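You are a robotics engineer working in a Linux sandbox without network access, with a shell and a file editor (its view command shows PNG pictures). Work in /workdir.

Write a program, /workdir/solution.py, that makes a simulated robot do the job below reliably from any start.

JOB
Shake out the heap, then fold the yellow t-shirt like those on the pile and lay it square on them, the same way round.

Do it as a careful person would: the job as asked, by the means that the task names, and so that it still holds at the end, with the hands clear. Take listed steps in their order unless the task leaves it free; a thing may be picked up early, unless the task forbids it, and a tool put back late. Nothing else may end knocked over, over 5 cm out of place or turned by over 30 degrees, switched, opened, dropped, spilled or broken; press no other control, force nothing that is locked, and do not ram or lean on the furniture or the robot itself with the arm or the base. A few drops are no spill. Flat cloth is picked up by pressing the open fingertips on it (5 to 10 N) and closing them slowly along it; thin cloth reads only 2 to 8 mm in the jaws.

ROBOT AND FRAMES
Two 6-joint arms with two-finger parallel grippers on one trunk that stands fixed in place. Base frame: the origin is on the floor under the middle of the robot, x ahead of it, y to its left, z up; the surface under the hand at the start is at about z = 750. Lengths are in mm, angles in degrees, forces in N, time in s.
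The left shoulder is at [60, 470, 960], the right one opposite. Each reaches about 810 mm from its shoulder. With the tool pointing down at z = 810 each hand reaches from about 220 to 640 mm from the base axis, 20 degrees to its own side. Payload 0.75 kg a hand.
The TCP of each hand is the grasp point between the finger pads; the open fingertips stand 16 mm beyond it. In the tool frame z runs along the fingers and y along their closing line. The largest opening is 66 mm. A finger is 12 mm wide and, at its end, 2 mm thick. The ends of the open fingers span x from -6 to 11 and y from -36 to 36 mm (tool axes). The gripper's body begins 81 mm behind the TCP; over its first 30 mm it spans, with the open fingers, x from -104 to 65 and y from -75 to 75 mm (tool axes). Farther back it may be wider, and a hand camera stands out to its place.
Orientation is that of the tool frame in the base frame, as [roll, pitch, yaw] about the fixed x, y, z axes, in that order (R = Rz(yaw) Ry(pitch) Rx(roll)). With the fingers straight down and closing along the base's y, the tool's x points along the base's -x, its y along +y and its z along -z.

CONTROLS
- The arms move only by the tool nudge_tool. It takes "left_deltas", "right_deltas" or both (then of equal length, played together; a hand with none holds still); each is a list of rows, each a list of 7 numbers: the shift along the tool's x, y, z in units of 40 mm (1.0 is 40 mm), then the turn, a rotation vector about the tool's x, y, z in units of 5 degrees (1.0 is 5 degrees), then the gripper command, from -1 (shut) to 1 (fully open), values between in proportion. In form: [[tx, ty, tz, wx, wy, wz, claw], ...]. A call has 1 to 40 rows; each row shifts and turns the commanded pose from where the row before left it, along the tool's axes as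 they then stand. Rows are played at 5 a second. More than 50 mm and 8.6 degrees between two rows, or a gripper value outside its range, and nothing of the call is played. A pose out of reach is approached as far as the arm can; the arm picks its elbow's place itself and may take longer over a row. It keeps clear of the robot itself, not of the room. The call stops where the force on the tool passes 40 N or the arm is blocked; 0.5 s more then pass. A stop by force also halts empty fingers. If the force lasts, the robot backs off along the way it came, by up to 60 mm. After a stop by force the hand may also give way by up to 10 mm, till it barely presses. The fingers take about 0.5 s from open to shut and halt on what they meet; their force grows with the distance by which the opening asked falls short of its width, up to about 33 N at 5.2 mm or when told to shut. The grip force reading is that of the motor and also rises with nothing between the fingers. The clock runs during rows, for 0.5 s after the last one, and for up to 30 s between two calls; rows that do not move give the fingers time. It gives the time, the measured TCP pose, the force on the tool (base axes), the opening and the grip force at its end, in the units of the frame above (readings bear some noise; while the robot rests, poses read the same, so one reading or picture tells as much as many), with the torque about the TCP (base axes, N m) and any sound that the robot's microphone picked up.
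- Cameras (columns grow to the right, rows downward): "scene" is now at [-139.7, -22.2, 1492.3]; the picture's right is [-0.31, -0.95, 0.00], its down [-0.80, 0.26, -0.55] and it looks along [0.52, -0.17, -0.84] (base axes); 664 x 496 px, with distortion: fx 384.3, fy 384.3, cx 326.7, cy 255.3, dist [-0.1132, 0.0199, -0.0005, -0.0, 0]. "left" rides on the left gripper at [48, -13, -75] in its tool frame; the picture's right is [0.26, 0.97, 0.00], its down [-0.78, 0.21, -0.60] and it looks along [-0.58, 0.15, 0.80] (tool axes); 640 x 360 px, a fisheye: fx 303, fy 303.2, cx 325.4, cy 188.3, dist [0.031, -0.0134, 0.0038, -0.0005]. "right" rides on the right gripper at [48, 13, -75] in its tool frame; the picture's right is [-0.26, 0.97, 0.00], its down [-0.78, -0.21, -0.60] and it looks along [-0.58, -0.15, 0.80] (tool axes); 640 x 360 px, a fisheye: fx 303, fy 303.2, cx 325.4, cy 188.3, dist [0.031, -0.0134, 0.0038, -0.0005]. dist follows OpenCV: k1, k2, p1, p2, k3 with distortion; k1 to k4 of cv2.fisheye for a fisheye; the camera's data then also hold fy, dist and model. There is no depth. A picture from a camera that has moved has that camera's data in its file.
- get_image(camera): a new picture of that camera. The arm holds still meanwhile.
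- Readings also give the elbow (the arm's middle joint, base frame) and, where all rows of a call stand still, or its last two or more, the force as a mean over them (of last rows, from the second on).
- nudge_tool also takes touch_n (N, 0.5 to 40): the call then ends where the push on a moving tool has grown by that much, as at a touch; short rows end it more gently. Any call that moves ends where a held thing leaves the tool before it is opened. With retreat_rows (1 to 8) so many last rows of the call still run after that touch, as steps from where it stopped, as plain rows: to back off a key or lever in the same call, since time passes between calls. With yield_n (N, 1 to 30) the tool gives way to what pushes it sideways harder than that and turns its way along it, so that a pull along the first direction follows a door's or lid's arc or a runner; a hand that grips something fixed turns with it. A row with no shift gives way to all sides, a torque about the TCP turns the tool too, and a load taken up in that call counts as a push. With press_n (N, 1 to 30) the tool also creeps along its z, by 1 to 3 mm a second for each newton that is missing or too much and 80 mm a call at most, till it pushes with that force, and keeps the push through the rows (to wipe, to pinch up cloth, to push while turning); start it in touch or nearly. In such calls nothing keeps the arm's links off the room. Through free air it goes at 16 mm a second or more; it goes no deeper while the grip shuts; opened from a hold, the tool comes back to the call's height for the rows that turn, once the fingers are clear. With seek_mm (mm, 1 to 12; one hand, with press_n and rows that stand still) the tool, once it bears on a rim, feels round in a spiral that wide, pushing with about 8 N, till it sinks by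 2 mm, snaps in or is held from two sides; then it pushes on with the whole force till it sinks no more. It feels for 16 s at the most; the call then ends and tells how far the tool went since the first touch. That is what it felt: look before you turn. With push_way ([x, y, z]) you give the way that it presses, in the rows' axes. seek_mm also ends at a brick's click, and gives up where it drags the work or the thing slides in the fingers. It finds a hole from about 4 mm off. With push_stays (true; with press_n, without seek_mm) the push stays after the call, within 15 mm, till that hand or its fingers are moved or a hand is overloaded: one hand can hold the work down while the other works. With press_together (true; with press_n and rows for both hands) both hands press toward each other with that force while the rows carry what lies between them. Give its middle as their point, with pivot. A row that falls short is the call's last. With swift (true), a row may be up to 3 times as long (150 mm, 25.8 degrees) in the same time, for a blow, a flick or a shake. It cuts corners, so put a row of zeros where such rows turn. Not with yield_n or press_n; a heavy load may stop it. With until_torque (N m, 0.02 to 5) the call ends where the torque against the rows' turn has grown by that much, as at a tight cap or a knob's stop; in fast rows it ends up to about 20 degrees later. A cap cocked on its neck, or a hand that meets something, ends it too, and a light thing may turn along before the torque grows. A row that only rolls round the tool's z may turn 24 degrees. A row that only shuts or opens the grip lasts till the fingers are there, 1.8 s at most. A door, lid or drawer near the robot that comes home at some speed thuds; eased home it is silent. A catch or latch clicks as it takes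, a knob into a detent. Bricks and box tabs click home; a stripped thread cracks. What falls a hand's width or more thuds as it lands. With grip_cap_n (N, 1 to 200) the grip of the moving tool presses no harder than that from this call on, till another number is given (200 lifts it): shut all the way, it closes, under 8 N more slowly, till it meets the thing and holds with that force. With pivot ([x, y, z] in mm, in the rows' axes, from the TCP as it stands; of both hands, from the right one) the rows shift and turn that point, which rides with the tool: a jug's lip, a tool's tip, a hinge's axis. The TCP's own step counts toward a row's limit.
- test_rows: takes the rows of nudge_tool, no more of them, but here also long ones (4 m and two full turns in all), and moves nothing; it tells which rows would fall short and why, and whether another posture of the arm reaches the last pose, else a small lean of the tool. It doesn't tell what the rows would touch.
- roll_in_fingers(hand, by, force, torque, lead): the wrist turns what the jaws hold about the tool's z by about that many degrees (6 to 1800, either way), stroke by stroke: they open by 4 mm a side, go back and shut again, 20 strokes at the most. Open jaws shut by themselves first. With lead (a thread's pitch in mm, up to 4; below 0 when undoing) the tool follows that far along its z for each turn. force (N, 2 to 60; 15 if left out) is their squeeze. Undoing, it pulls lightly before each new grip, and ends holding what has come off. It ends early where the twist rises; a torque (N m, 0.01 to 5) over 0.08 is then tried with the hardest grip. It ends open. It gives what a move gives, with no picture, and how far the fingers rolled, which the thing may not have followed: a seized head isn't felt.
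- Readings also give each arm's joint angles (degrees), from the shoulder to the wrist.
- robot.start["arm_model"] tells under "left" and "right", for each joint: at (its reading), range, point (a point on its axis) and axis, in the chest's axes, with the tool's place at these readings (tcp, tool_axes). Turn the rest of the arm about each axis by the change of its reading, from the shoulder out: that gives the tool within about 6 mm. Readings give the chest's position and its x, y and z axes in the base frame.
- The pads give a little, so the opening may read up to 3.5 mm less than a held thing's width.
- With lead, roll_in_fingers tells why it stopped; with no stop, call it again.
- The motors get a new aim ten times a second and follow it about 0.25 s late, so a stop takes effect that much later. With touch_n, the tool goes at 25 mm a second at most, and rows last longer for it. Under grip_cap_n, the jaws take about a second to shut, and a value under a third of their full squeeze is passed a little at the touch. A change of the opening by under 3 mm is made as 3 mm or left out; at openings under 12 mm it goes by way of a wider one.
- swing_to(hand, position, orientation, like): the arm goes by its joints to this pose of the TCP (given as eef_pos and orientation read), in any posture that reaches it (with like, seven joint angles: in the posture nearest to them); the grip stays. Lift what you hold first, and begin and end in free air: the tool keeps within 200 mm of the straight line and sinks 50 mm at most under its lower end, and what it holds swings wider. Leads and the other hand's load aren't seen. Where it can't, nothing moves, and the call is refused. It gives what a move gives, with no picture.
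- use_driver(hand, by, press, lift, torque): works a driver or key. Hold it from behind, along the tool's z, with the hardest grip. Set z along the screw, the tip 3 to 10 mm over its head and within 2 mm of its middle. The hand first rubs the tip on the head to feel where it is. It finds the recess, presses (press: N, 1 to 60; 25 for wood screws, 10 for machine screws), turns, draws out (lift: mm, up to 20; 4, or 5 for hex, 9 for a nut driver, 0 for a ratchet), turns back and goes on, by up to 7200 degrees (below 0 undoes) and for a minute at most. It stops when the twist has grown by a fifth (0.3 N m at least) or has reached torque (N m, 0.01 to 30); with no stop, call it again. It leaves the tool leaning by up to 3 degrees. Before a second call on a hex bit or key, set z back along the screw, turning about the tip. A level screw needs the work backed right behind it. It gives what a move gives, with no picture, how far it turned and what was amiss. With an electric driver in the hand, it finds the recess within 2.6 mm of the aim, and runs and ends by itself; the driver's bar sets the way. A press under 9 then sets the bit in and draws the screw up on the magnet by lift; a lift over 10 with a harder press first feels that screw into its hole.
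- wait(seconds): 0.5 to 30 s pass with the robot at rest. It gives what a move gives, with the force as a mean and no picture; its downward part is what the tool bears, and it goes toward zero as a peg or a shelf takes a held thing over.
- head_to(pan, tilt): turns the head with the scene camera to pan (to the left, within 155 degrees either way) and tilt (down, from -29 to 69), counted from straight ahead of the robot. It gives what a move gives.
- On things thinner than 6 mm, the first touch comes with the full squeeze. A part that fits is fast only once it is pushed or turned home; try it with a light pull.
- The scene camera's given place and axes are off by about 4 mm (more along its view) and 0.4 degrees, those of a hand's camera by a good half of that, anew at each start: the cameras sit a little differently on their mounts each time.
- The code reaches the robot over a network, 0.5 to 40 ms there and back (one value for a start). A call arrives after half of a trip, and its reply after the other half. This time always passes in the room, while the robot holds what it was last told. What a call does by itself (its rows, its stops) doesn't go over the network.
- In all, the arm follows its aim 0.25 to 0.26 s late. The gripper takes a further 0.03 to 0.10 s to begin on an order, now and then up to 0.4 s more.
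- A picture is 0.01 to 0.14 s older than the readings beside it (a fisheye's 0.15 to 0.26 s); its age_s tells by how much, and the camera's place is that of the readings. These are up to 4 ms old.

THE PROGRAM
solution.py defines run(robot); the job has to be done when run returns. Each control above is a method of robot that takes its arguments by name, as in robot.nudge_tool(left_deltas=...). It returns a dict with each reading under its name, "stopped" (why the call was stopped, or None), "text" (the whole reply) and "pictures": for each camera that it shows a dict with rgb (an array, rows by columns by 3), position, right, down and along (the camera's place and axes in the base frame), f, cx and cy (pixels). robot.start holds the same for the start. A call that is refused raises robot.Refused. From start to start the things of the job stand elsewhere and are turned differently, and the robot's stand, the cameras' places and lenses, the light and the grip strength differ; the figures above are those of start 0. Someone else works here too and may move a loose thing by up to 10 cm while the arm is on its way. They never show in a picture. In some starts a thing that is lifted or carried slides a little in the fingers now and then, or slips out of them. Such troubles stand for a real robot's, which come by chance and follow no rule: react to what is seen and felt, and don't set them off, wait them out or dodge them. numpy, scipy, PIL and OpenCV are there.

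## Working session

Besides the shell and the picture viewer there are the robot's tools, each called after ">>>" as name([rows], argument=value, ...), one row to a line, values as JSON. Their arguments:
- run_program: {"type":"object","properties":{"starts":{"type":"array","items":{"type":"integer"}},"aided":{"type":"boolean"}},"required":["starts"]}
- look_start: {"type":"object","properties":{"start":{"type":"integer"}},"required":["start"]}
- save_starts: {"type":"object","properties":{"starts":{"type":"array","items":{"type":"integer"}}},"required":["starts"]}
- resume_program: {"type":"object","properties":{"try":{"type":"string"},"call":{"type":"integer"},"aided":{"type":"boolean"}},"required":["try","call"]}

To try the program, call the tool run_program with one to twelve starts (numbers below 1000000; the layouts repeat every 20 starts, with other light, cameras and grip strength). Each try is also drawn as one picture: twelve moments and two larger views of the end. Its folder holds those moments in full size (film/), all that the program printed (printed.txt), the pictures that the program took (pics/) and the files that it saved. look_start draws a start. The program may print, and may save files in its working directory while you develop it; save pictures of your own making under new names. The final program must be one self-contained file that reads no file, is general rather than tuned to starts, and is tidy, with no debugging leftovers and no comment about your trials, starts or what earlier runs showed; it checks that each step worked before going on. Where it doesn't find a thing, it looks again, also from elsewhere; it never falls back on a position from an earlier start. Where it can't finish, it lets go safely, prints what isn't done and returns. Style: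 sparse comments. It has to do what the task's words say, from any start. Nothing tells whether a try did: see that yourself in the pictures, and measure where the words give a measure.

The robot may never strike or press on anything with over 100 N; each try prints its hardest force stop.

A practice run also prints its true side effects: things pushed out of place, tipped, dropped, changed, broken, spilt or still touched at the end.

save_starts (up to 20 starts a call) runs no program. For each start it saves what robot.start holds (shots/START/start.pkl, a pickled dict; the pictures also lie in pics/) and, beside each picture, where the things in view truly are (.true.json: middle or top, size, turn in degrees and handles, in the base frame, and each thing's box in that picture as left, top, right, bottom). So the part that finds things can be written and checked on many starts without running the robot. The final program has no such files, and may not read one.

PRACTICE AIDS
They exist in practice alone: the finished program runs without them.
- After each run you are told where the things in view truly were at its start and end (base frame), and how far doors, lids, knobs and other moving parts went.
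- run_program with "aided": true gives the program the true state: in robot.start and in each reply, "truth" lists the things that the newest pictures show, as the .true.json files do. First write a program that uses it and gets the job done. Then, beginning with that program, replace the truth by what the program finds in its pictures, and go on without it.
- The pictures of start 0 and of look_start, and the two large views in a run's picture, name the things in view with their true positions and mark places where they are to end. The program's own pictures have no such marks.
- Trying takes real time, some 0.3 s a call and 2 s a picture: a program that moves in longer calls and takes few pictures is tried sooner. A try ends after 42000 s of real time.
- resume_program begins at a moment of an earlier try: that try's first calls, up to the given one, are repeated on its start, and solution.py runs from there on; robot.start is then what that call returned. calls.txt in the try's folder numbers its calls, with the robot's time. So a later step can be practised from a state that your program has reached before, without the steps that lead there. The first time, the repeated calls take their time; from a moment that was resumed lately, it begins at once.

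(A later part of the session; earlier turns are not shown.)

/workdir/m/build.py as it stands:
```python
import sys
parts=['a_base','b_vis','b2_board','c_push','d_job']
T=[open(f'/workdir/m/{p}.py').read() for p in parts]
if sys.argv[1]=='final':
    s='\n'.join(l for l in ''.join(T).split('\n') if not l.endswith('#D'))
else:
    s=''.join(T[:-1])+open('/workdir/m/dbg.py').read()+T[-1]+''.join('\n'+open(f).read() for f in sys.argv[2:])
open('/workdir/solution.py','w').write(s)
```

View /workdir/tmp/o.png

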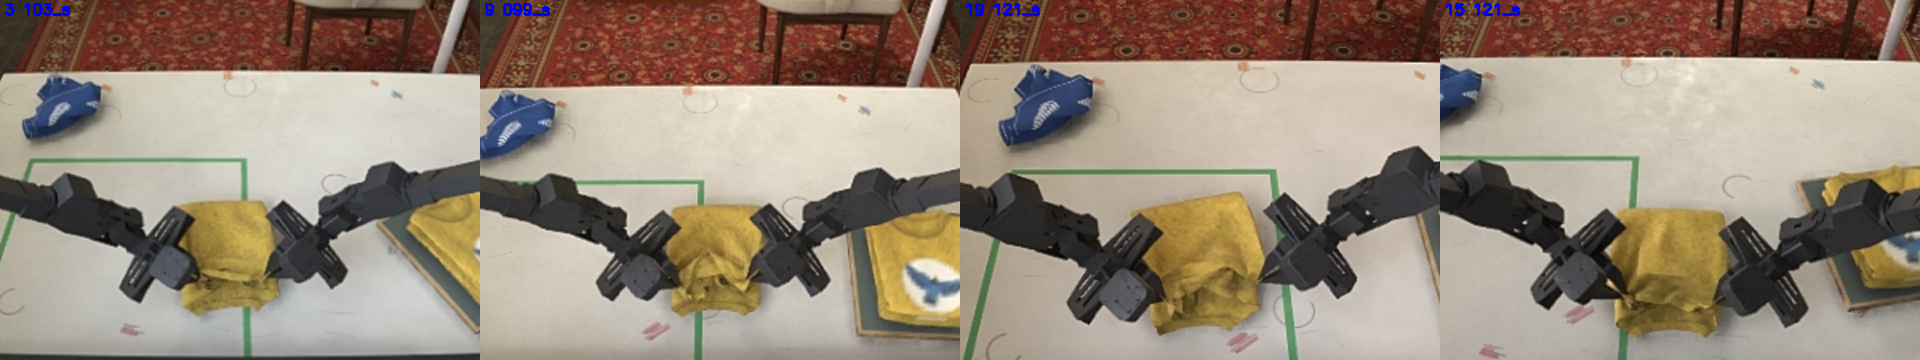

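```bash
cd /workdir; ls m; wc -l m/*.py solution.py; cat m/d_job.py
```

```text
a_base.py
b2_board.py
b_vis.py
build.py
c_push.py
d_job.py
dbg.py
dry.py
dry6.py
dry7.py
dry8.py
dry9.py
fake.py
lab.py
pic.py
r_probe.py
r_t5.py
reg.py
res.py
sk.py
st.py
t_board.py
t_board2.py
t_plan.py
t_reg.py
t_table.py
t_tilt.py
t_tip.py
tv.py
x10.py
x11.py
x6.py
x7.py
x8.py
x9.py
   229 m/a_base.py
    53 m/b2_board.py
   228 m/b_vis.py
     8 m/build.py
   102 m/c_push.py
   375 m/d_job.py
    44 m/dbg.py
    35 m/dry.py
    19 m/dry6.py
    20 m/dry7.py
    19 m/dry8.py
    19 m/dry9.py
    23 m/fake.py
    14 m/lab.py
    21 m/pic.py
    14 m/r_probe.py
     8 m/r_t5.py
    45 m/reg.py
    19 m/res.py
    18 m/sk.py
    13 m/st.py
    16 m/t_board.py
    11 m/t_board2.py
    30 m/t_plan.py
    21 m/t_reg.py
    15 m/t_table.py
    20 m/t_tilt.py
    26 m/t_tip.py
    15 m/tv.py
   135 m/x10.py
   133 m/x11.py
   106 m/x6.py
   105 m/x7.py
    81 m/x8.py
   130 m/x9.py
  1031 solution.py
  3201 total


# ---------------------------------------------------------------- the job

HEM = np.array([632., 5])
FLAT_SHIRT = np.array([(10, 165), (-270, 165), (-290, 205), (-430, 205),
                       (-430, -205), (-290, -205), (-270, -165), (10, -165)])


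def pair(middle, half, z, pitch, a=0):
    return {h: outward(h, v3(middle + SIDE[h] * half * dirv(a + 90), z), pitch) for h in HANDS}


def other(h):
    return HANDS[h == 'left']


class Job:
    def __init__(self, robot):
        self.robot, self.arms = robot, Arms(robot)
        self.board = self.home = self.pic = self.mask = None
        self.thick, self.pushed, self.laid = 8, False, False

    def survey(self, thick=8):
        """Finds the board and the shirt with the hands out of the way, turning the head if one is missing."""
        for pan in (None, -20, 20, 0):
            if pan is not None:
                self.robot.head_to(pan=pan, tilt=50)
            pic = self.arms.picture()
            board = find_board(pic, self.board)
            print('board', board, 'true', self.robot.true('shirt board'))  #D
            if board is None:
                continue
            self.board = board
            if not self.pushed:
                self.home = board
            if self.laid:
                self.pic, self.mask = pic, np.zeros(GRID.shape[:2], np.uint8)
                return None
            if shirt_mask(pic, board, TABLE).any():
                return self.look(thick, pic)
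        raise Trouble('the shirt or the pile is not in sight')

    def look(self, thick, pic=None):
        self.pic, self.thick = pic or self.arms.picture(), thick
        self.mask = shirt_mask(self.pic, self.board, TABLE + thick / 2)
        if not self.mask.any():
            raise Trouble('the shirt is not in sight')
        return outline(self.mask)

    # -- the board

    def slide_board(self, cost, there):
        """Pushes the board toward lower cost till there(board) holds, and tells whether it does."""
        for _ in range(7):
            self.survey(24)
            if there(self.board):
                break
            on_table = clearance(1 - table_mask(self.pic))
            plan = (plan_stroke(self.board, cost, clearance(self.mask), on_table)
                    or plan_stroke(self.board, cost, clearance(ndi.binary_erosion(self.mask, iterations=9)), on_table))
            print('goal', self.home, 'plan', plan and (plan[0][0].round(), plan[0][-1].round(), plan[1:]))  #D
            if not plan:
                break
            self.pushed = True
            stroke(self.arms, *plan)
        return there(self.board)

    def make_room(self):
        area = np.zeros(GRID.shape[:2], np.uint8)
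        room = clearance(cv2.fillPoly(area, [to_px(HEM + FLAT_SHIRT).astype(np.int32)], 1))

        def cost(Q):
            return np.maximum(20 - room(placed(Q, RIM)), 0).sum(-1) * 2 + .1 * (awkwardness(Q) + miss(Q, self.home))
        return self.slide_board(cost, lambda Q: room(placed(Q, RIM)).min() > 4)

    def bring_near(self):
        self.slide_board(lambda Q: awkwardness(Q) + .05 * miss(Q, self.home), lambda Q: stretch_of_left(Q) < 786)
        if stretch_of_left(self.board) > 805:
            raise Trouble('the pile could not be brought within reach of both hands')

    def push_back(self):
        if self.pushed:
            self.slide_board(lambda Q: miss(Q, self.home), lambda Q: miss(Q, self.home) < 22)
            off = self.board - self.home
            if np.linalg.norm(off[:2]) > 45 or abs(off[2]) > 27:
                raise Trouble('the pile is not back in its place')

    # -- gripping

    def hover(self, targets, opening, gap):
        self.arms.move(*[{h: fit(h, v3(p, z) - gap * R[:, 2], R, opening) for h, (p, R) in targets.items()}
                         for z in (855, TABLE + 20 + gap / 3)])

    def line_up(self, targets, opening):
        """Hovers over the targets (hand: place, orientation) and corrects them by the hands' cameras."""
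        self.hover(targets, opening, 60)
        fixed = {}
        for h, (p, R) in targets.items():
            pic = self.arms.picture(h)
            edge = edge_points(self.pic, self.mask, self.thick, pic['position'])
            off = hand_offset(pic, self.arms.pose(h)[0], *edge)
            print('   align', h, off)  #D
            fixed[h] = p - off[:2], rot(off[3:] * [1, 1, 0], -1) @ R
        return fixed

    def pinch(self, targets, opening, level):
        """Presses the open fingertips on the cloth and closes them along it."""
        arms, down, slope = self.arms, {}, {}
        for h, (p, R) in targets.items():
            R = fit(h, v3(p, 742), R)[1]
            slope[h] = abs(R[2, 1]) / 2 + .02
            down[h] = v3(p, level + slope[h] * opening), R, opening
        arms.move({h: (p + [0, 0, 28], R, w) for h, (p, R, w) in down.items()}, dict(down, step=20), touching=True)
        for before, after in ((opening, 16), (16, 0)):
            arms.press(targets)
            closing = {h: by((0, 0, -2 - slope[h] * (before - after)), after) for h in targets}
            arms.move(dict(closing, rows=1 + (before - after) // 16), touching=True)
        arms.move(each(by((0, 0, 2), 0), targets))

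    def take(self, targets, inward, opening, level=750, dip=2, shift=8, least=.6):
        """Pinches edges with both hands; one that caught too little tries again. Returns where they took hold."""
        targets, empty = {h: (p, dipped(R, inward[h], dip)) for h, (p, R) in targets.items()}, list(targets)
        for _ in range(3):
            self.pinch({h: targets[h] for h in empty}, opening, level)
            empty = [h for h in empty if self.arms.width(h) <= least]
            if not empty:
                return {h: p for h, (p, _) in targets.items()}
            print('   RETRY', empty)  #D
            self.arms.move(each(by((0, 0, 14), 20), empty), each(by((0, 0, 30), opening), empty))
            for h in empty:
                targets[h] = targets[h][0] + shift * inward[h], dipped(targets[h][1], inward[h], 4)
        raise Trouble('the fingers caught no cloth')

    def take_tips(self, tips, opening, z):
        """tips gives each hand a point of the outline, the way it points and the grip's offset from it."""
        targets = {h: (p + offset, outward(h, v3(p + offset, 742), 15)[1]) for h, (p, _, offset) in tips.items()}
        inward = {h: offset / np.linalg.norm(offset) for h, (_, _, offset) in tips.items()}
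        self.hover(targets, 50, 24)
        for h, (p, way, offset) in tips.items():
            tip = find_tip(self.arms.picture(h), p, way, z)
            print('   tip', h, p, tip)  #D
            if tip is None:
                raise Trouble('the shirt is not where it was seen')
            to_board = (abs(np.array(local(p + offset, self.board[:2], self.board[2]))) - BOARD).max()
            targets[h] = tip + offset + np.clip(25 - to_board, 0, 16) * inward[h], targets[h][1]
        self.take(targets, inward, opening, dip=3)
        self.arms.move(each(by((0, 0, 90)), tips))
        self.still_held(tips)

    def still_held(self, hands=HANDS):
        if not all(self.arms.holds(h) for h in hands):
            raise Trouble('the cloth slipped from a hand')

    def stretch(self, middle, z, pitch, slack, span):
        """Lifts the cloth and moves the hands apart, more slowly near the expected span, till it holds them back."""
        arms = self.arms
        half = min(np.linalg.norm(arms.aim['left'][0] - arms.aim['right'][0]) / 2 + slack, span / 2 - 10)
        arms.move(pair(middle, half, z, pitch))
        while half < 290:
            half += np.clip(span / 2 - half, 11, 30)
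            arms.move(pair(middle, half, z, pitch))
            self.still_held()
            pull = (arms.lag('right') - arms.lag('left'))[1]
            if pull > 15:
                return half - (pull - 8) / 2
        return half

    def set_down(self):
        """Lays down whatever the hands hold, drawn out toward the holding hand's side, and clears them."""
        arms = self.arms
        holding = [h for h in HANDS if arms.holds(h)]
        lifted = any(arms.aim[h][0][2] > 870 for h in holding)
        if lifted and len(holding) == 1:
            h = holding[0]
            arms.move({other(h): by((0, 0, 30), 46)})
            arms.park([other(h)])
            arms.move({h: outward(h, (430, 65 - SIDE[h] * 110, 1200), 55)}, {}, {},
                      {h: outward(h, (430, 65 + SIDE[h] * 200, 800), 10)})
        elif lifted:
            arms.move({h: outward(h, v3(arms.aim[h][0], 820), 10) for h in HANDS})
        arms.move(each(by((0, 0, 8), 30)), each(by((0, 0, 70), back=30)))
        arms.park()

    # -- spreading

    def draw_in(self, tips):
        """Brings cloth that lies too far to one side to the middle with the hand of that side."""
        h = min(HANDS, key=lambda h: distance(h, tips[h][0]))
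        self.take_tips({h: tips[h]}, 36, TABLE + 8)
        self.arms.move({h: by((0, 0, 60))})
        self.set_down()

    def hang_by_ends(self, tips):
        """Stretches the cloth between two ends and lays it down with the lower edge away from the robot."""
        arms, y = self.arms, HEM[1] + 65
        self.take_tips(tips, 36, TABLE + 8)
        half = self.stretch((480, y), 1200, 55, 20, 440)
        arms.move(pair((620, y), half, 1100, 55), pair((290, y), half, 790, 0))
        self.still_held()
        arms.move(each(by(opening=40)), each(by((0, 0, 25), back=50)), each(by((0, 0, 45))))
        arms.park()

    def shake_by_hem(self, tips):
        """Shakes the shirt by the corners of its hem and draws it out flat, hem away from the robot."""
        arms = self.arms
        self.take_tips(tips, 38, TABLE + 3)
        half = self.stretch(HEM - [270, 0], 1230, 45, -10, 284) - 4

        def at(u, z, pitch=30):
            return pair(HEM + [u, 0], half, z, pitch)
        arms.move(*[leg for z in (1300, 1190, 1300, 1190) for leg in (at(-270, z, 45), {})], at(-270, 1240, 45),
                  swift=True)
        arms.move(at(-420, 1200), {}, at(-380, 1120), at(-60, 830), at(0, 768))
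        self.still_held()
        arms.move(each(by(opening=24)), each(by((22, 0, 8))), each(by((0, 0, 60), back=20)))
        arms.park()

    def flat_frame(self, a):
        """The frame of the shirt if it lies spread out in its place, else None."""
        C = self.look(8, self.pic)
        origin, a = strip_frame(C, a, (30, 180))
        full = local(C, origin, a)[0].min() < -400 and self.mask.sum() * RES ** 2 > 124000
        return (origin, a) if full and abs(a) < 10 and np.linalg.norm(origin - HEM) < 40 else None

    def spread(self):
        """Returns the frame of the shirt once it lies flat on its front."""
        def within_reach(tips):
            return all(distance(h, p) < 735 for h, (p, _, _) in tips.items())
        hung = False
        for _ in range(9):
            self.make_room()
            C = outline(self.mask)
            score, a = find_hem(C)
            print('hem', score * 100, a, 'area', self.mask.sum() * RES ** 2 / 1000)  #D
            frame = score > .75 and self.flat_frame(a)
            if frame:
                return frame
            again, hung = hung, False
            try:
                if score > .75 and within_reach(hem_corners(outline(self.mask), a)):
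                    self.shake_by_hem(hem_corners(outline(self.mask), a))
                elif again and within_reach(third_corner(C)):
                    self.hang_by_ends(third_corner(C))
                elif within_reach(far_ends(C)):
                    self.hang_by_ends(far_ends(C))
                    hung = True
                else:
                    self.draw_in(far_ends(C))
            except Trouble as trouble:
                print('Trying again:', trouble)
                print(traceback.format_exc())  #D
                self.set_down()
        raise Trouble('the shirt would not lie flat')

    # -- folding

    def fold_side(self, far, origin, a, at_hem=69, at_sleeve=110):
        """Folds one side in: the hand of that side takes the hem's corner, the other one the sleeve."""
        arms, near = self.arms, other(far)
        e, n = dirv(a), SIDE[far] * dirv(a + 90)
        u, v = local(self.look(8), origin, a)
        edge = {far: half_width(u, SIDE[far] * v, -35), near: half_width(u, SIDE[far] * v, -310)}
        along = {far: -30, near: -310}
        grip = {far: edge[far] - 4, near: min(edge[near] - 14, 190)}
        grip[near] -= np.clip(distance(near, origin - 310 * e + grip[near] * n) - 725, 0, 40)
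        inner = {far: grip[far] - 16, near: grip[near] - 8}
        crease = {far: at_hem, near: at_sleeve}
        start = {h: origin + along[h] * e + grip[h] * n for h in HANDS}
        pitches = np.array([tool(a, t) for t in range(41)])
        turn = {far: pitches[reachable(far, v3(origin - 22 * e + 10 * n, 770), pitches).argmax()],
                near: outward(near, v3(start[near], 742))[1]}
        targets = self.line_up({h: (start[h], turn[h]) for h in HANDS}, 32)
        G = self.take(targets, {h: -n for h in HANDS}, 32)

        def at(h, f, rise, z):
            way = (2 * crease[h] + 18 - inner[h] - grip[h]) * n + 8 * (h == far) * e
            p = v3(G[h] + f * way, z + rise * min(.85 * (inner[h] - crease[h]), 62))
            return fit(h, p, targets[h][1]) if h == far else outward(h, p, 22)
        arms.move(*[dict({h: at(h, *point) for h in HANDS}, step=30)
                    for point in ((.12, .6, 752), (.4, 1, 755), (.75, 1, 755), (1, 0, 768))])
        self.still_held()
        arms.move(each(by(opening=22)), {far: by(v3(-28 * n, 5)), near: by(v3(-15 * n, 12))}, each(by((0, 0, 80))))
        arms.park()

    def fold_half(self, a, want=219):
        """Carries the hem up to the shoulders, turning the hands over with it."""
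        arms = self.arms
        C = self.look(14)
        origin, a = strip_frame(C, a)
        (e, n), (u, v) = axes(a), local(C, origin, a)
        print('strip', origin, a, [round(half_width(u, s * v, t)) for t in (-28, -120, -215, -310, -385) for s in (1, -1)])  #D
        targets = {h: (origin - 28 * e + SIDE[h] * (half_width(u, SIDE[h] * v, -28) - 18) * n, sideways(h, a, 18, 180))
                   for h in HANDS}
        G = self.take(self.line_up(targets, 50), {h: -SIDE[h] * n for h in HANDS}, 50, 758, dip=0, shift=4)

        def at(u, z, tilt, roll):
            return dict({h: fit(h, v3(G[h] + (u + 28) * e, z), sideways(h, a, tilt, roll)) for h in HANDS}, step=36)
        arms.move(at(-28, 810, 25, 170), at(-28, 925, 45, 120))
        self.still_held()
        u, v = local(self.look(14), origin, a)
        top = u[abs(v) < 62].min()
        hem = top + 52
        arms.move(at(hem * .4, 905, 50, 90), at(hem * .78, 860, 45, 55), at(hem * .96, 815, 40, 40), at(hem, 783, 36, 36))
        for _ in range(2):
            self.still_held()
            u, v = local(self.look(30), origin, a)
            length = np.median(u[(abs(v) < 55) & (u > top + 150)]) - top
            print('top', top, 'length', length)  #D
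            if abs(length - want) < 5:
                break
            hem += 1.5 * np.clip(want - length, -15, 15)
            arms.move(at(hem, 788, 36, 36), at(hem, 783, 36, 36))
        arms.move(each(by((0, 0, 5), 22), rows=2), dict({h: by(v3(SIDE[h] * 42 * n, 4)) for h in HANDS}, step=16),
                  each(by((0, 0, 60), back=30)))
        arms.park()
        return a

    def turn_onto_pile(self, a, opening=64):
        """Lifts the packet by its fold, sets the collar on the pile's far end and lays it down chest up."""
        arms, C = self.arms, outline(self.mask)
        middle, a = packet_frame(C, a)
        (e, n), (u, v) = axes(a), local(C, middle, a)
        top, grip = u[abs(v) < 62].min(), np.median(u[(u > 60) & (abs(v) < 55)]) + 6 - opening / 2
        half = {h: half_width(u, SIDE[h] * v, grip - 11) - 22 for h in HANDS}
        print('packet', middle, a, 'top', top, 'end', grip + 28, [round(half_width(u, s * v, t)) for t in (-70, -30, 20, 70) for s in (1, -1)])  #D

        def hand(h, a, side=0):
            return tool(a - SIDE[h] * 90, 26 + 4 * SIDE[h], SIDE[h] * side)
        targets = {h: (middle + grip * e + SIDE[h] * half[h] * n, hand(h, a)) for h in HANDS}
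        targets = self.line_up(targets, opening)
        self.take(targets, each(-e), opening, 757, dip=4, shift=-5, least=4.8)
        offset = {h: targets[h][0] - middle - grip * e + 2 * SIDE[h] * n for h in HANDS}
        drop = grip - top

        def at(origin, b, u, z, side=0):
            return dict({h: fit(h, v3(origin + u * dirv(b) + turned(offset[h], b - a), z), hand(h, b, side))
                         for h in HANDS}, step=36)
        arms.move(*[at(middle, a, grip - f * drop, z) for f, z in
                    ((.02, 800), (.25, 765 + .65 * drop), (.6, 775 + drop), (.6, 850 + drop))])
        self.still_held()
        pile, b = self.board[:2], self.board[2]
        arms.move(at(pile, b, 135, 850 + drop), {}, {}, at(pile, b, 132, 822 + drop))
        arms.picture()  #D
        self.still_held()
        end = 137 - drop
        arms.move(*[at(pile, b, 135 + f * (end - 135), 818 + k * drop, 26 * f)
                    for f, k in ((.18, .88), (.48, .66), (.78, .33), (.94, .08), (1, .03))])
        arms.picture(); arms.picture('left'); arms.picture('right')  #D
        arms.move(each(by(opening=26), rows=2), dict(at(pile, b, end - 55, 830, 8), step=14), at(pile, b, end - 60, 900))
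        arms.park()
        self.laid = True

    def do(self):
        self.robot.head_to(pan=0, tilt=50)
        self.arms.park()
        origin, a = self.spread()
        for h in ('right', 'left'):
            self.fold_side(h, origin, a)
        a = self.fold_half(a)
        self.bring_near()
        self.turn_onto_pile(a)


def run(robot):
    robot = Spy(robot)  #D
    job = Job(robot)
    for step in (job.do, job.push_back):
        try:
            step()
        except (Trouble, robot.Refused) as trouble:
            print('Not done:', trouble)
            print(traceback.format_exc())  #D
            job.set_down()
    job.laid and inspect(job)  #D
```

```bash
cd /workdir; python3 m/build.py dev; cat m/a_base.py; cat m/dbg.py
```

```text
"""Shakes out a heaped t-shirt, folds it and lays it on the pile."""
import re

import cv2
import numpy as np
from scipy import ndimage as ndi
from scipy.optimize import least_squares
from scipy.spatial.transform import Rotation as Rot

TABLE, PILE_TOP = 750, 804
HANDS = ('left', 'right')
SIDE = {'left': 1, 'right': -1}
SHOULDER = {h: np.array([60., 470 * SIDE[h], 960]) for h in HANDS}
TIP, WRIST = 16, 216
HAND_BODY = np.array([[x, s * y, -97] for x, y in ((-104, 25), (-30, 75), (30, 75), (65, 25)) for s in (-1, 1)])


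class Trouble(Exception):
    pass


# ---------------------------------------------------------------- geometry

def dirv(a):
    return np.array([np.cos(np.radians(a)), np.sin(np.radians(a))])


def axes(a):
    return dirv(a), dirv(a + 90)


def heading(v):
    return np.degrees(np.arctan2(v[1], v[0]))


def wrap(a, period=360):
    return (a + period / 2) % period - period / 2


def turned(v, a):
    c, s = np.cos(np.radians(a)), np.sin(np.radians(a))
    return np.stack([c * v[..., 0] - s * v[..., 1], s * v[..., 0] + c * v[..., 1]], -1)


def v3(xy, z=0):
    return np.array([xy[0], xy[1], z], float)


def rot(axis, deg):
    return Rot.from_rotvec(np.asarray(axis, float) * np.radians(deg)).as_matrix()


def blend(R0, R1, f):
    return Rot.from_rotvec(Rot.from_matrix(R1 @ R0.T).as_rotvec() * f).as_matrix() @ R0


def tool(a, pitch, side=0):
    """Fingers leaning toward heading a and closing across it, then tipped sideways."""
    return rot(v3(dirv(a)), side) @ rot([0, 0, 1], a) @ rot([0, -1, 0], pitch) @ np.diag([-1., 1, -1])


def sideways(h, a, tilt, roll):
    """Fingers leaning in from the hand's own side of an axis a; they close across that axis at roll 0 and 180."""
    return tool(a - SIDE[h] * 90, tilt) @ rot([0, 0, 1], SIDE[h] * (90 - roll))


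def dipped(R, inward, deg):
    """R tipped so that its outer fingertip sinks and the inner one rises."""
    axis = np.cross(R[:, 1] * np.sign(R[:2, 1] @ inward), [0, 0, 1])
    return rot(axis / np.linalg.norm(axis), deg) @ R


def radial(h, p):
    return heading(np.asarray(p)[:2] - SHOULDER[h][:2])


def reachable(h, p, R):
    """Whether fingertip poses are clear of the joints' limits, the straight wrist and the robot's platform."""
    z = R[..., 2]
    w = p - WRIST * z - SHOULDER[h]
    d = np.linalg.norm(w, axis=-1)
    turn, rise = np.arctan2(w[..., 1], w[..., 0]), np.arcsin(w[..., 2] / d)
    bend = np.arccos(np.minimum(d / 606, 1))
    fore = np.stack([np.cos(rise - bend) * np.cos(turn), np.cos(rise - bend) * np.sin(turn), np.sin(rise - bend)], -1)
    across = np.stack([-np.sin(turn), np.cos(turn), 0 * turn], -1)
    hinge = np.cross(fore, z)
    pitch = np.degrees(np.arccos((fore * z).sum(-1).clip(-1, 1)))
    twist = np.degrees(np.arctan2((z * across).sum(-1), (hinge * across).sum(-1)))
    roll = np.degrees(np.arctan2((hinge * R[..., 0]).sum(-1), (hinge * R[..., 1]).sum(-1)))
    body = np.asarray(p)[..., None, :] + HAND_BODY @ np.swapaxes(R, -1, -2)
    clear = ((body[..., 0] > 188) | (body[..., 2] > 860)).all(-1) & ((w[..., 0] > 160) | (w[..., 2] > -70))
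    return ((d < 596) & (d > 170) & (np.degrees(rise + bend) > 11) & (pitch > 12) & (pitch < 120)
            & (abs(twist) < 130) & (abs(roll) < 168) & clear)


LEANS = np.array([np.eye(3)] + [rot(v3(dirv(a)), t) for t in range(2, 72, 2) for a in range(0, 360, 10)])


def fit(h, p, R, opening=None):
    """The reachable pose at p, or just short of it, whose orientation is nearest to R."""
    for short in range(0, 31, 3):
        q = np.array(p, float) - v3(short * dirv(radial(h, p)))
        ok = reachable(h, q, LEANS @ R)
        if ok.any():
            if short: print('SHORT', h, short, np.array(p, float))  #D
            return q, LEANS[ok.argmax()] @ R, opening
    raise Trouble('a place is out of reach')


def distance(h, p):
    return np.linalg.norm(np.asarray(p)[..., :2] - SHOULDER[h][:2], axis=-1)


def outward(h, p, pitch=0, opening=None):
    """A pose at p that leans away from the shoulder, by pitch if the arm can."""
    options = np.array([tool(radial(h, p), t) for t in sorted(range(75), key=lambda t: abs(t - pitch))])
    return fit(h, p, options[reachable(h, np.array(p, float), options).argmax()], opening)


# ---------------------------------------------------------------- arms

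class Arms:
    """Moves the fingertips through poses (place, orientation, opening) in the base frame."""

    def __init__(self, robot):
        self.robot, self.state = robot, robot.start
        self.aim = {h: self.pose(h) for h in HANDS}
        self.opening = {h: self.width(h) for h in HANDS}
        self.adrift = set()

    def pose(self, h):
        R = Rot.from_euler('xyz', self.state[h + '_orientation'], degrees=True).as_matrix()
        return self.state[h + '_eef_pos'] + TIP * R[:, 2], R

    def lag(self, h):
        return self.pose(h)[0] - self.aim[h][0]

    def width(self, h):
        return self.state[h + '_gripper_width']

    def picture(self, camera='scene'):
        return self.robot.get_image(camera=camera)['pictures'][camera]

    def steps(self, h, goal, count):
        (p0, R0), (p1, R1, opening) = self.aim[h], goal
        w0, w1 = self.opening[h], self.opening[h] if opening is None else opening
        for k in np.arange(1, count + 1) / count:
            (p, R), after = self.aim[h], (p0 + k * (p1 - p0), blend(R0, R1, k))
            self.aim[h], self.opening[h] = after, w0 + k * (w1 - w0)
            shift = R.T @ (after[0] - p - TIP * (after[1][:, 2] - R[:, 2]))
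            turn = np.degrees(Rot.from_matrix(R.T @ after[1]).as_rotvec())
            row = [*(shift / 40).tolist(), *(turn / 5).tolist(), float(np.clip(self.opening[h] / 33 - 1, -1, 1))]
            yield row, (*after, self.opening[h])

    def move(self, *legs, swift=False, touching=False):
        """A leg gives each hand a pose or a function for one, and may give its least 'rows' or its longest 'step'."""
        used = [h for h in HANDS if any(h in leg for leg in legs)]
        holding = [h for h in used if self.holds(h)]
        plan, scale = {h: [] for h in used}, 3 if swift else 1
        for leg in legs:
            goals = {h: leg.get(h, (*self.aim[h], None)) for h in used}
            goals = {h: g(self, h) if callable(g) else g for h, g in goals.items()}
            count = leg.get('rows', 1)
            for h, (p, R, _) in goals.items():
                p0, R0 = self.aim[h]
                way = np.linalg.norm(p - p0 - TIP * (R[:, 2] - R0[:, 2]))
                turn = np.degrees(Rot.from_matrix(R0.T @ R).magnitude())
                count = max(count, way / leg.get('step', 46 * scale), turn / (8.3 * scale))
            for h in used:
                plan[h] += self.steps(h, goals[h], int(np.ceil(count - 1e-6)))
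        for i in range(0, len(plan[used[0]]), 40):
            rows = {h + '_deltas': [row for row, _ in plan[h][i:i + 40]] for h in used}
            self.state = self.robot.nudge_tool(swift=swift, **rows)
            stop = self.state['stopped'] or ''
            short = re.search(r'out of reach.*?row (\d+).*?short by ([\d.]+)', self.state['text'])
            if not stop and not short:
                continue
            done = i + int((re.findall(r'in row (\d+)', stop) or [short[1] if short else 1])[0]) - 1
            for h in used:
                self.aim[h], self.opening[h] = self.pose(h), plan[h][done][1][2]
            self.adrift.update(used)
            if touching and 'force' in stop:
                return
            if any(self.opening[h] == 0 and not self.holds(h) for h in holding):
                raise Trouble('the cloth slipped from a hand')
            if stop and 'left the tool' not in stop or short and float(short[2]) > 45:
                raise Trouble(stop or 'a move fell short')
            rest = [{h: plan[h][k][1] for h in used} for k in range(done + bool(short), len(plan[used[0]]))]
            return rest and self.move(*rest, swift=swift, touching=touching)

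    def holds(self, h):
        return self.opening[h] == 0 and self.width(h) > 0.6

    def softness(self, h):
        """Millimetres the hand yields upward per newton."""
        return 0.35 + 1.0 * (max(0, distance(h, self.aim[h][0]) - 400) / 300) ** 2

    def press(self, hands, force=10):
        for _ in range(10):
            missing = {h: force - max(self.state[h + '_contact_force'][2], 2) for h in hands}
            down = {h: v3(-0.25 * dirv(radial(h, self.aim[h][0])), -1) for h in hands}
            leg = {h: by(down[h] * (f + 1) * self.softness(h)) for h, f in missing.items() if f > 2}
            if not leg:
                return
            self.move(leg, touching=True)
        raise Trouble('the fingers found nothing to press on')

    def park(self, hands=HANDS):
        rest = {h: (np.array([290., SIDE[h] * 500, 1030]), tool(-SIDE[h] * 10, 0), 46) for h in hands}
        for h in sorted(self.adrift & set(hands)):
            p, R, _ = rest[h]
            self.state = self.robot.swing_to(
                hand=h, position=(p - TIP * R[:, 2]).tolist(), like=[0, 0, 0, 95, 0, 85, 0],
                orientation=Rot.from_matrix(R).as_euler('xyz', degrees=True).tolist())
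            self.aim[h] = p, R
            self.adrift.remove(h)
        self.move(rest, swift=True)


def by(shift=(0, 0, 0), opening=None, back=0):
    def goal(arms, h):
        p, R = arms.aim[h]
        return fit(h, p + shift - back * R[:, 2], R, opening)
    return goal


def each(goal, hands=HANDS, **options):
    return dict({h: goal for h in hands}, **options)


# ---------------------------------------------------------------- development only
import time, sys, traceback
LOG = open('log.txt', 'w')
def print(*a):
    LOG.write(' '.join(str(np.round(x, 1)) if isinstance(x, (float, np.floating, np.ndarray)) else str(x) for x in a) + '\n'); LOG.flush()
KNOWN = ('clock', 'left_', 'right_', 'chest', 'head pan', 'left joints allow', 'right joints allow')
class Spy:
    def __init__(s, robot):
        s.r = robot; s.start = robot.start; s.Refused = robot.Refused; s.n = 0; s.truth = robot.start.get('truth'); s.arms = None
    def __getattr__(s, name):
        def call(**k):
            f = sys._getframe(1); tags = []
            while f and f.f_code.co_name != 'run':
                if f.f_code.co_name not in ('move', 'picture', '<dictcomp>', '<listcomp>', 'call'): tags.append(f.f_code.co_name)
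                if isinstance(f.f_locals.get('self'), Arms): s.arms = f.f_locals['self']
                f = f.f_back
            t = time.time(); r = getattr(s.r, name)(**k); s.n += name != 'get_image' or 1
            if r.get('truth') and (name != 'get_image' or k['camera'] == 'scene'): s.truth = r['truth']
            print(f'#{s.n}', name, '<'.join(tags[:3]) + ('.' + k['camera'][0] if name == 'get_image' else ''), 'dt %.0f' % (time.time() - t), time.strftime('%H:%M'), 'clock', r.get('clock'), 'stop', r.get('stopped'))
            for l in r['text'].split('\n'):
                if not l.startswith(KNOWN) and l != 'taken': print('    TEXT', l)
            for h in HANDS:
                if h + '_deltas' not in k and k.get('hand') != h or 'left_eef_pos' not in r: continue
                R = Rot.from_euler('xyz', r[h + '_orientation'], degrees=True).as_matrix(); p = r[h + '_eef_pos'] + TIP * R[:, 2]
                print('   ', h[0], p.round().astype(int).tolist(), 'lag', (p - s.arms.aim[h][0]).round().astype(int).tolist(), 'F', np.round(r[h + '_contact_force']).astype(int).tolist(), 'w', r[h + '_gripper_width'], 'q', np.round(r[h + '_joint angles'][4:]).astype(int).tolist())
            if name == 'get_image' and k['camera'] == 'scene':
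                for t in r.get('truth', []) or []:
                    if t.get('name') == 't-shirt': print('    T', np.array(t['own_corners'], int).tolist(), t['neck'], t['lies_open'], t['top_z'])
            return r
        return call
    def thing(s, name):
        return max((t for t in s.truth if t['name'] == name), key=lambda t: t['centre'][2])
    def true(s, name):
        if not any(t['name'] == name for t in s.truth or []): return None
        t = s.thing(name)
        return np.array([*t['centre'][:2], wrap(t['yaw'] + 90)])

def inspect(job):
    arms = job.arms; b = job.board
    for s in (-1, 1):
        p = v3(b[:2] + s * 70 * dirv(b[2] + 90) + 30 * dirv(b[2]), 990)
        arms.move({'right': outward('right', p, 0, 66)}, swift=True); arms.picture('right')
    arms.park(); arms.picture()
```

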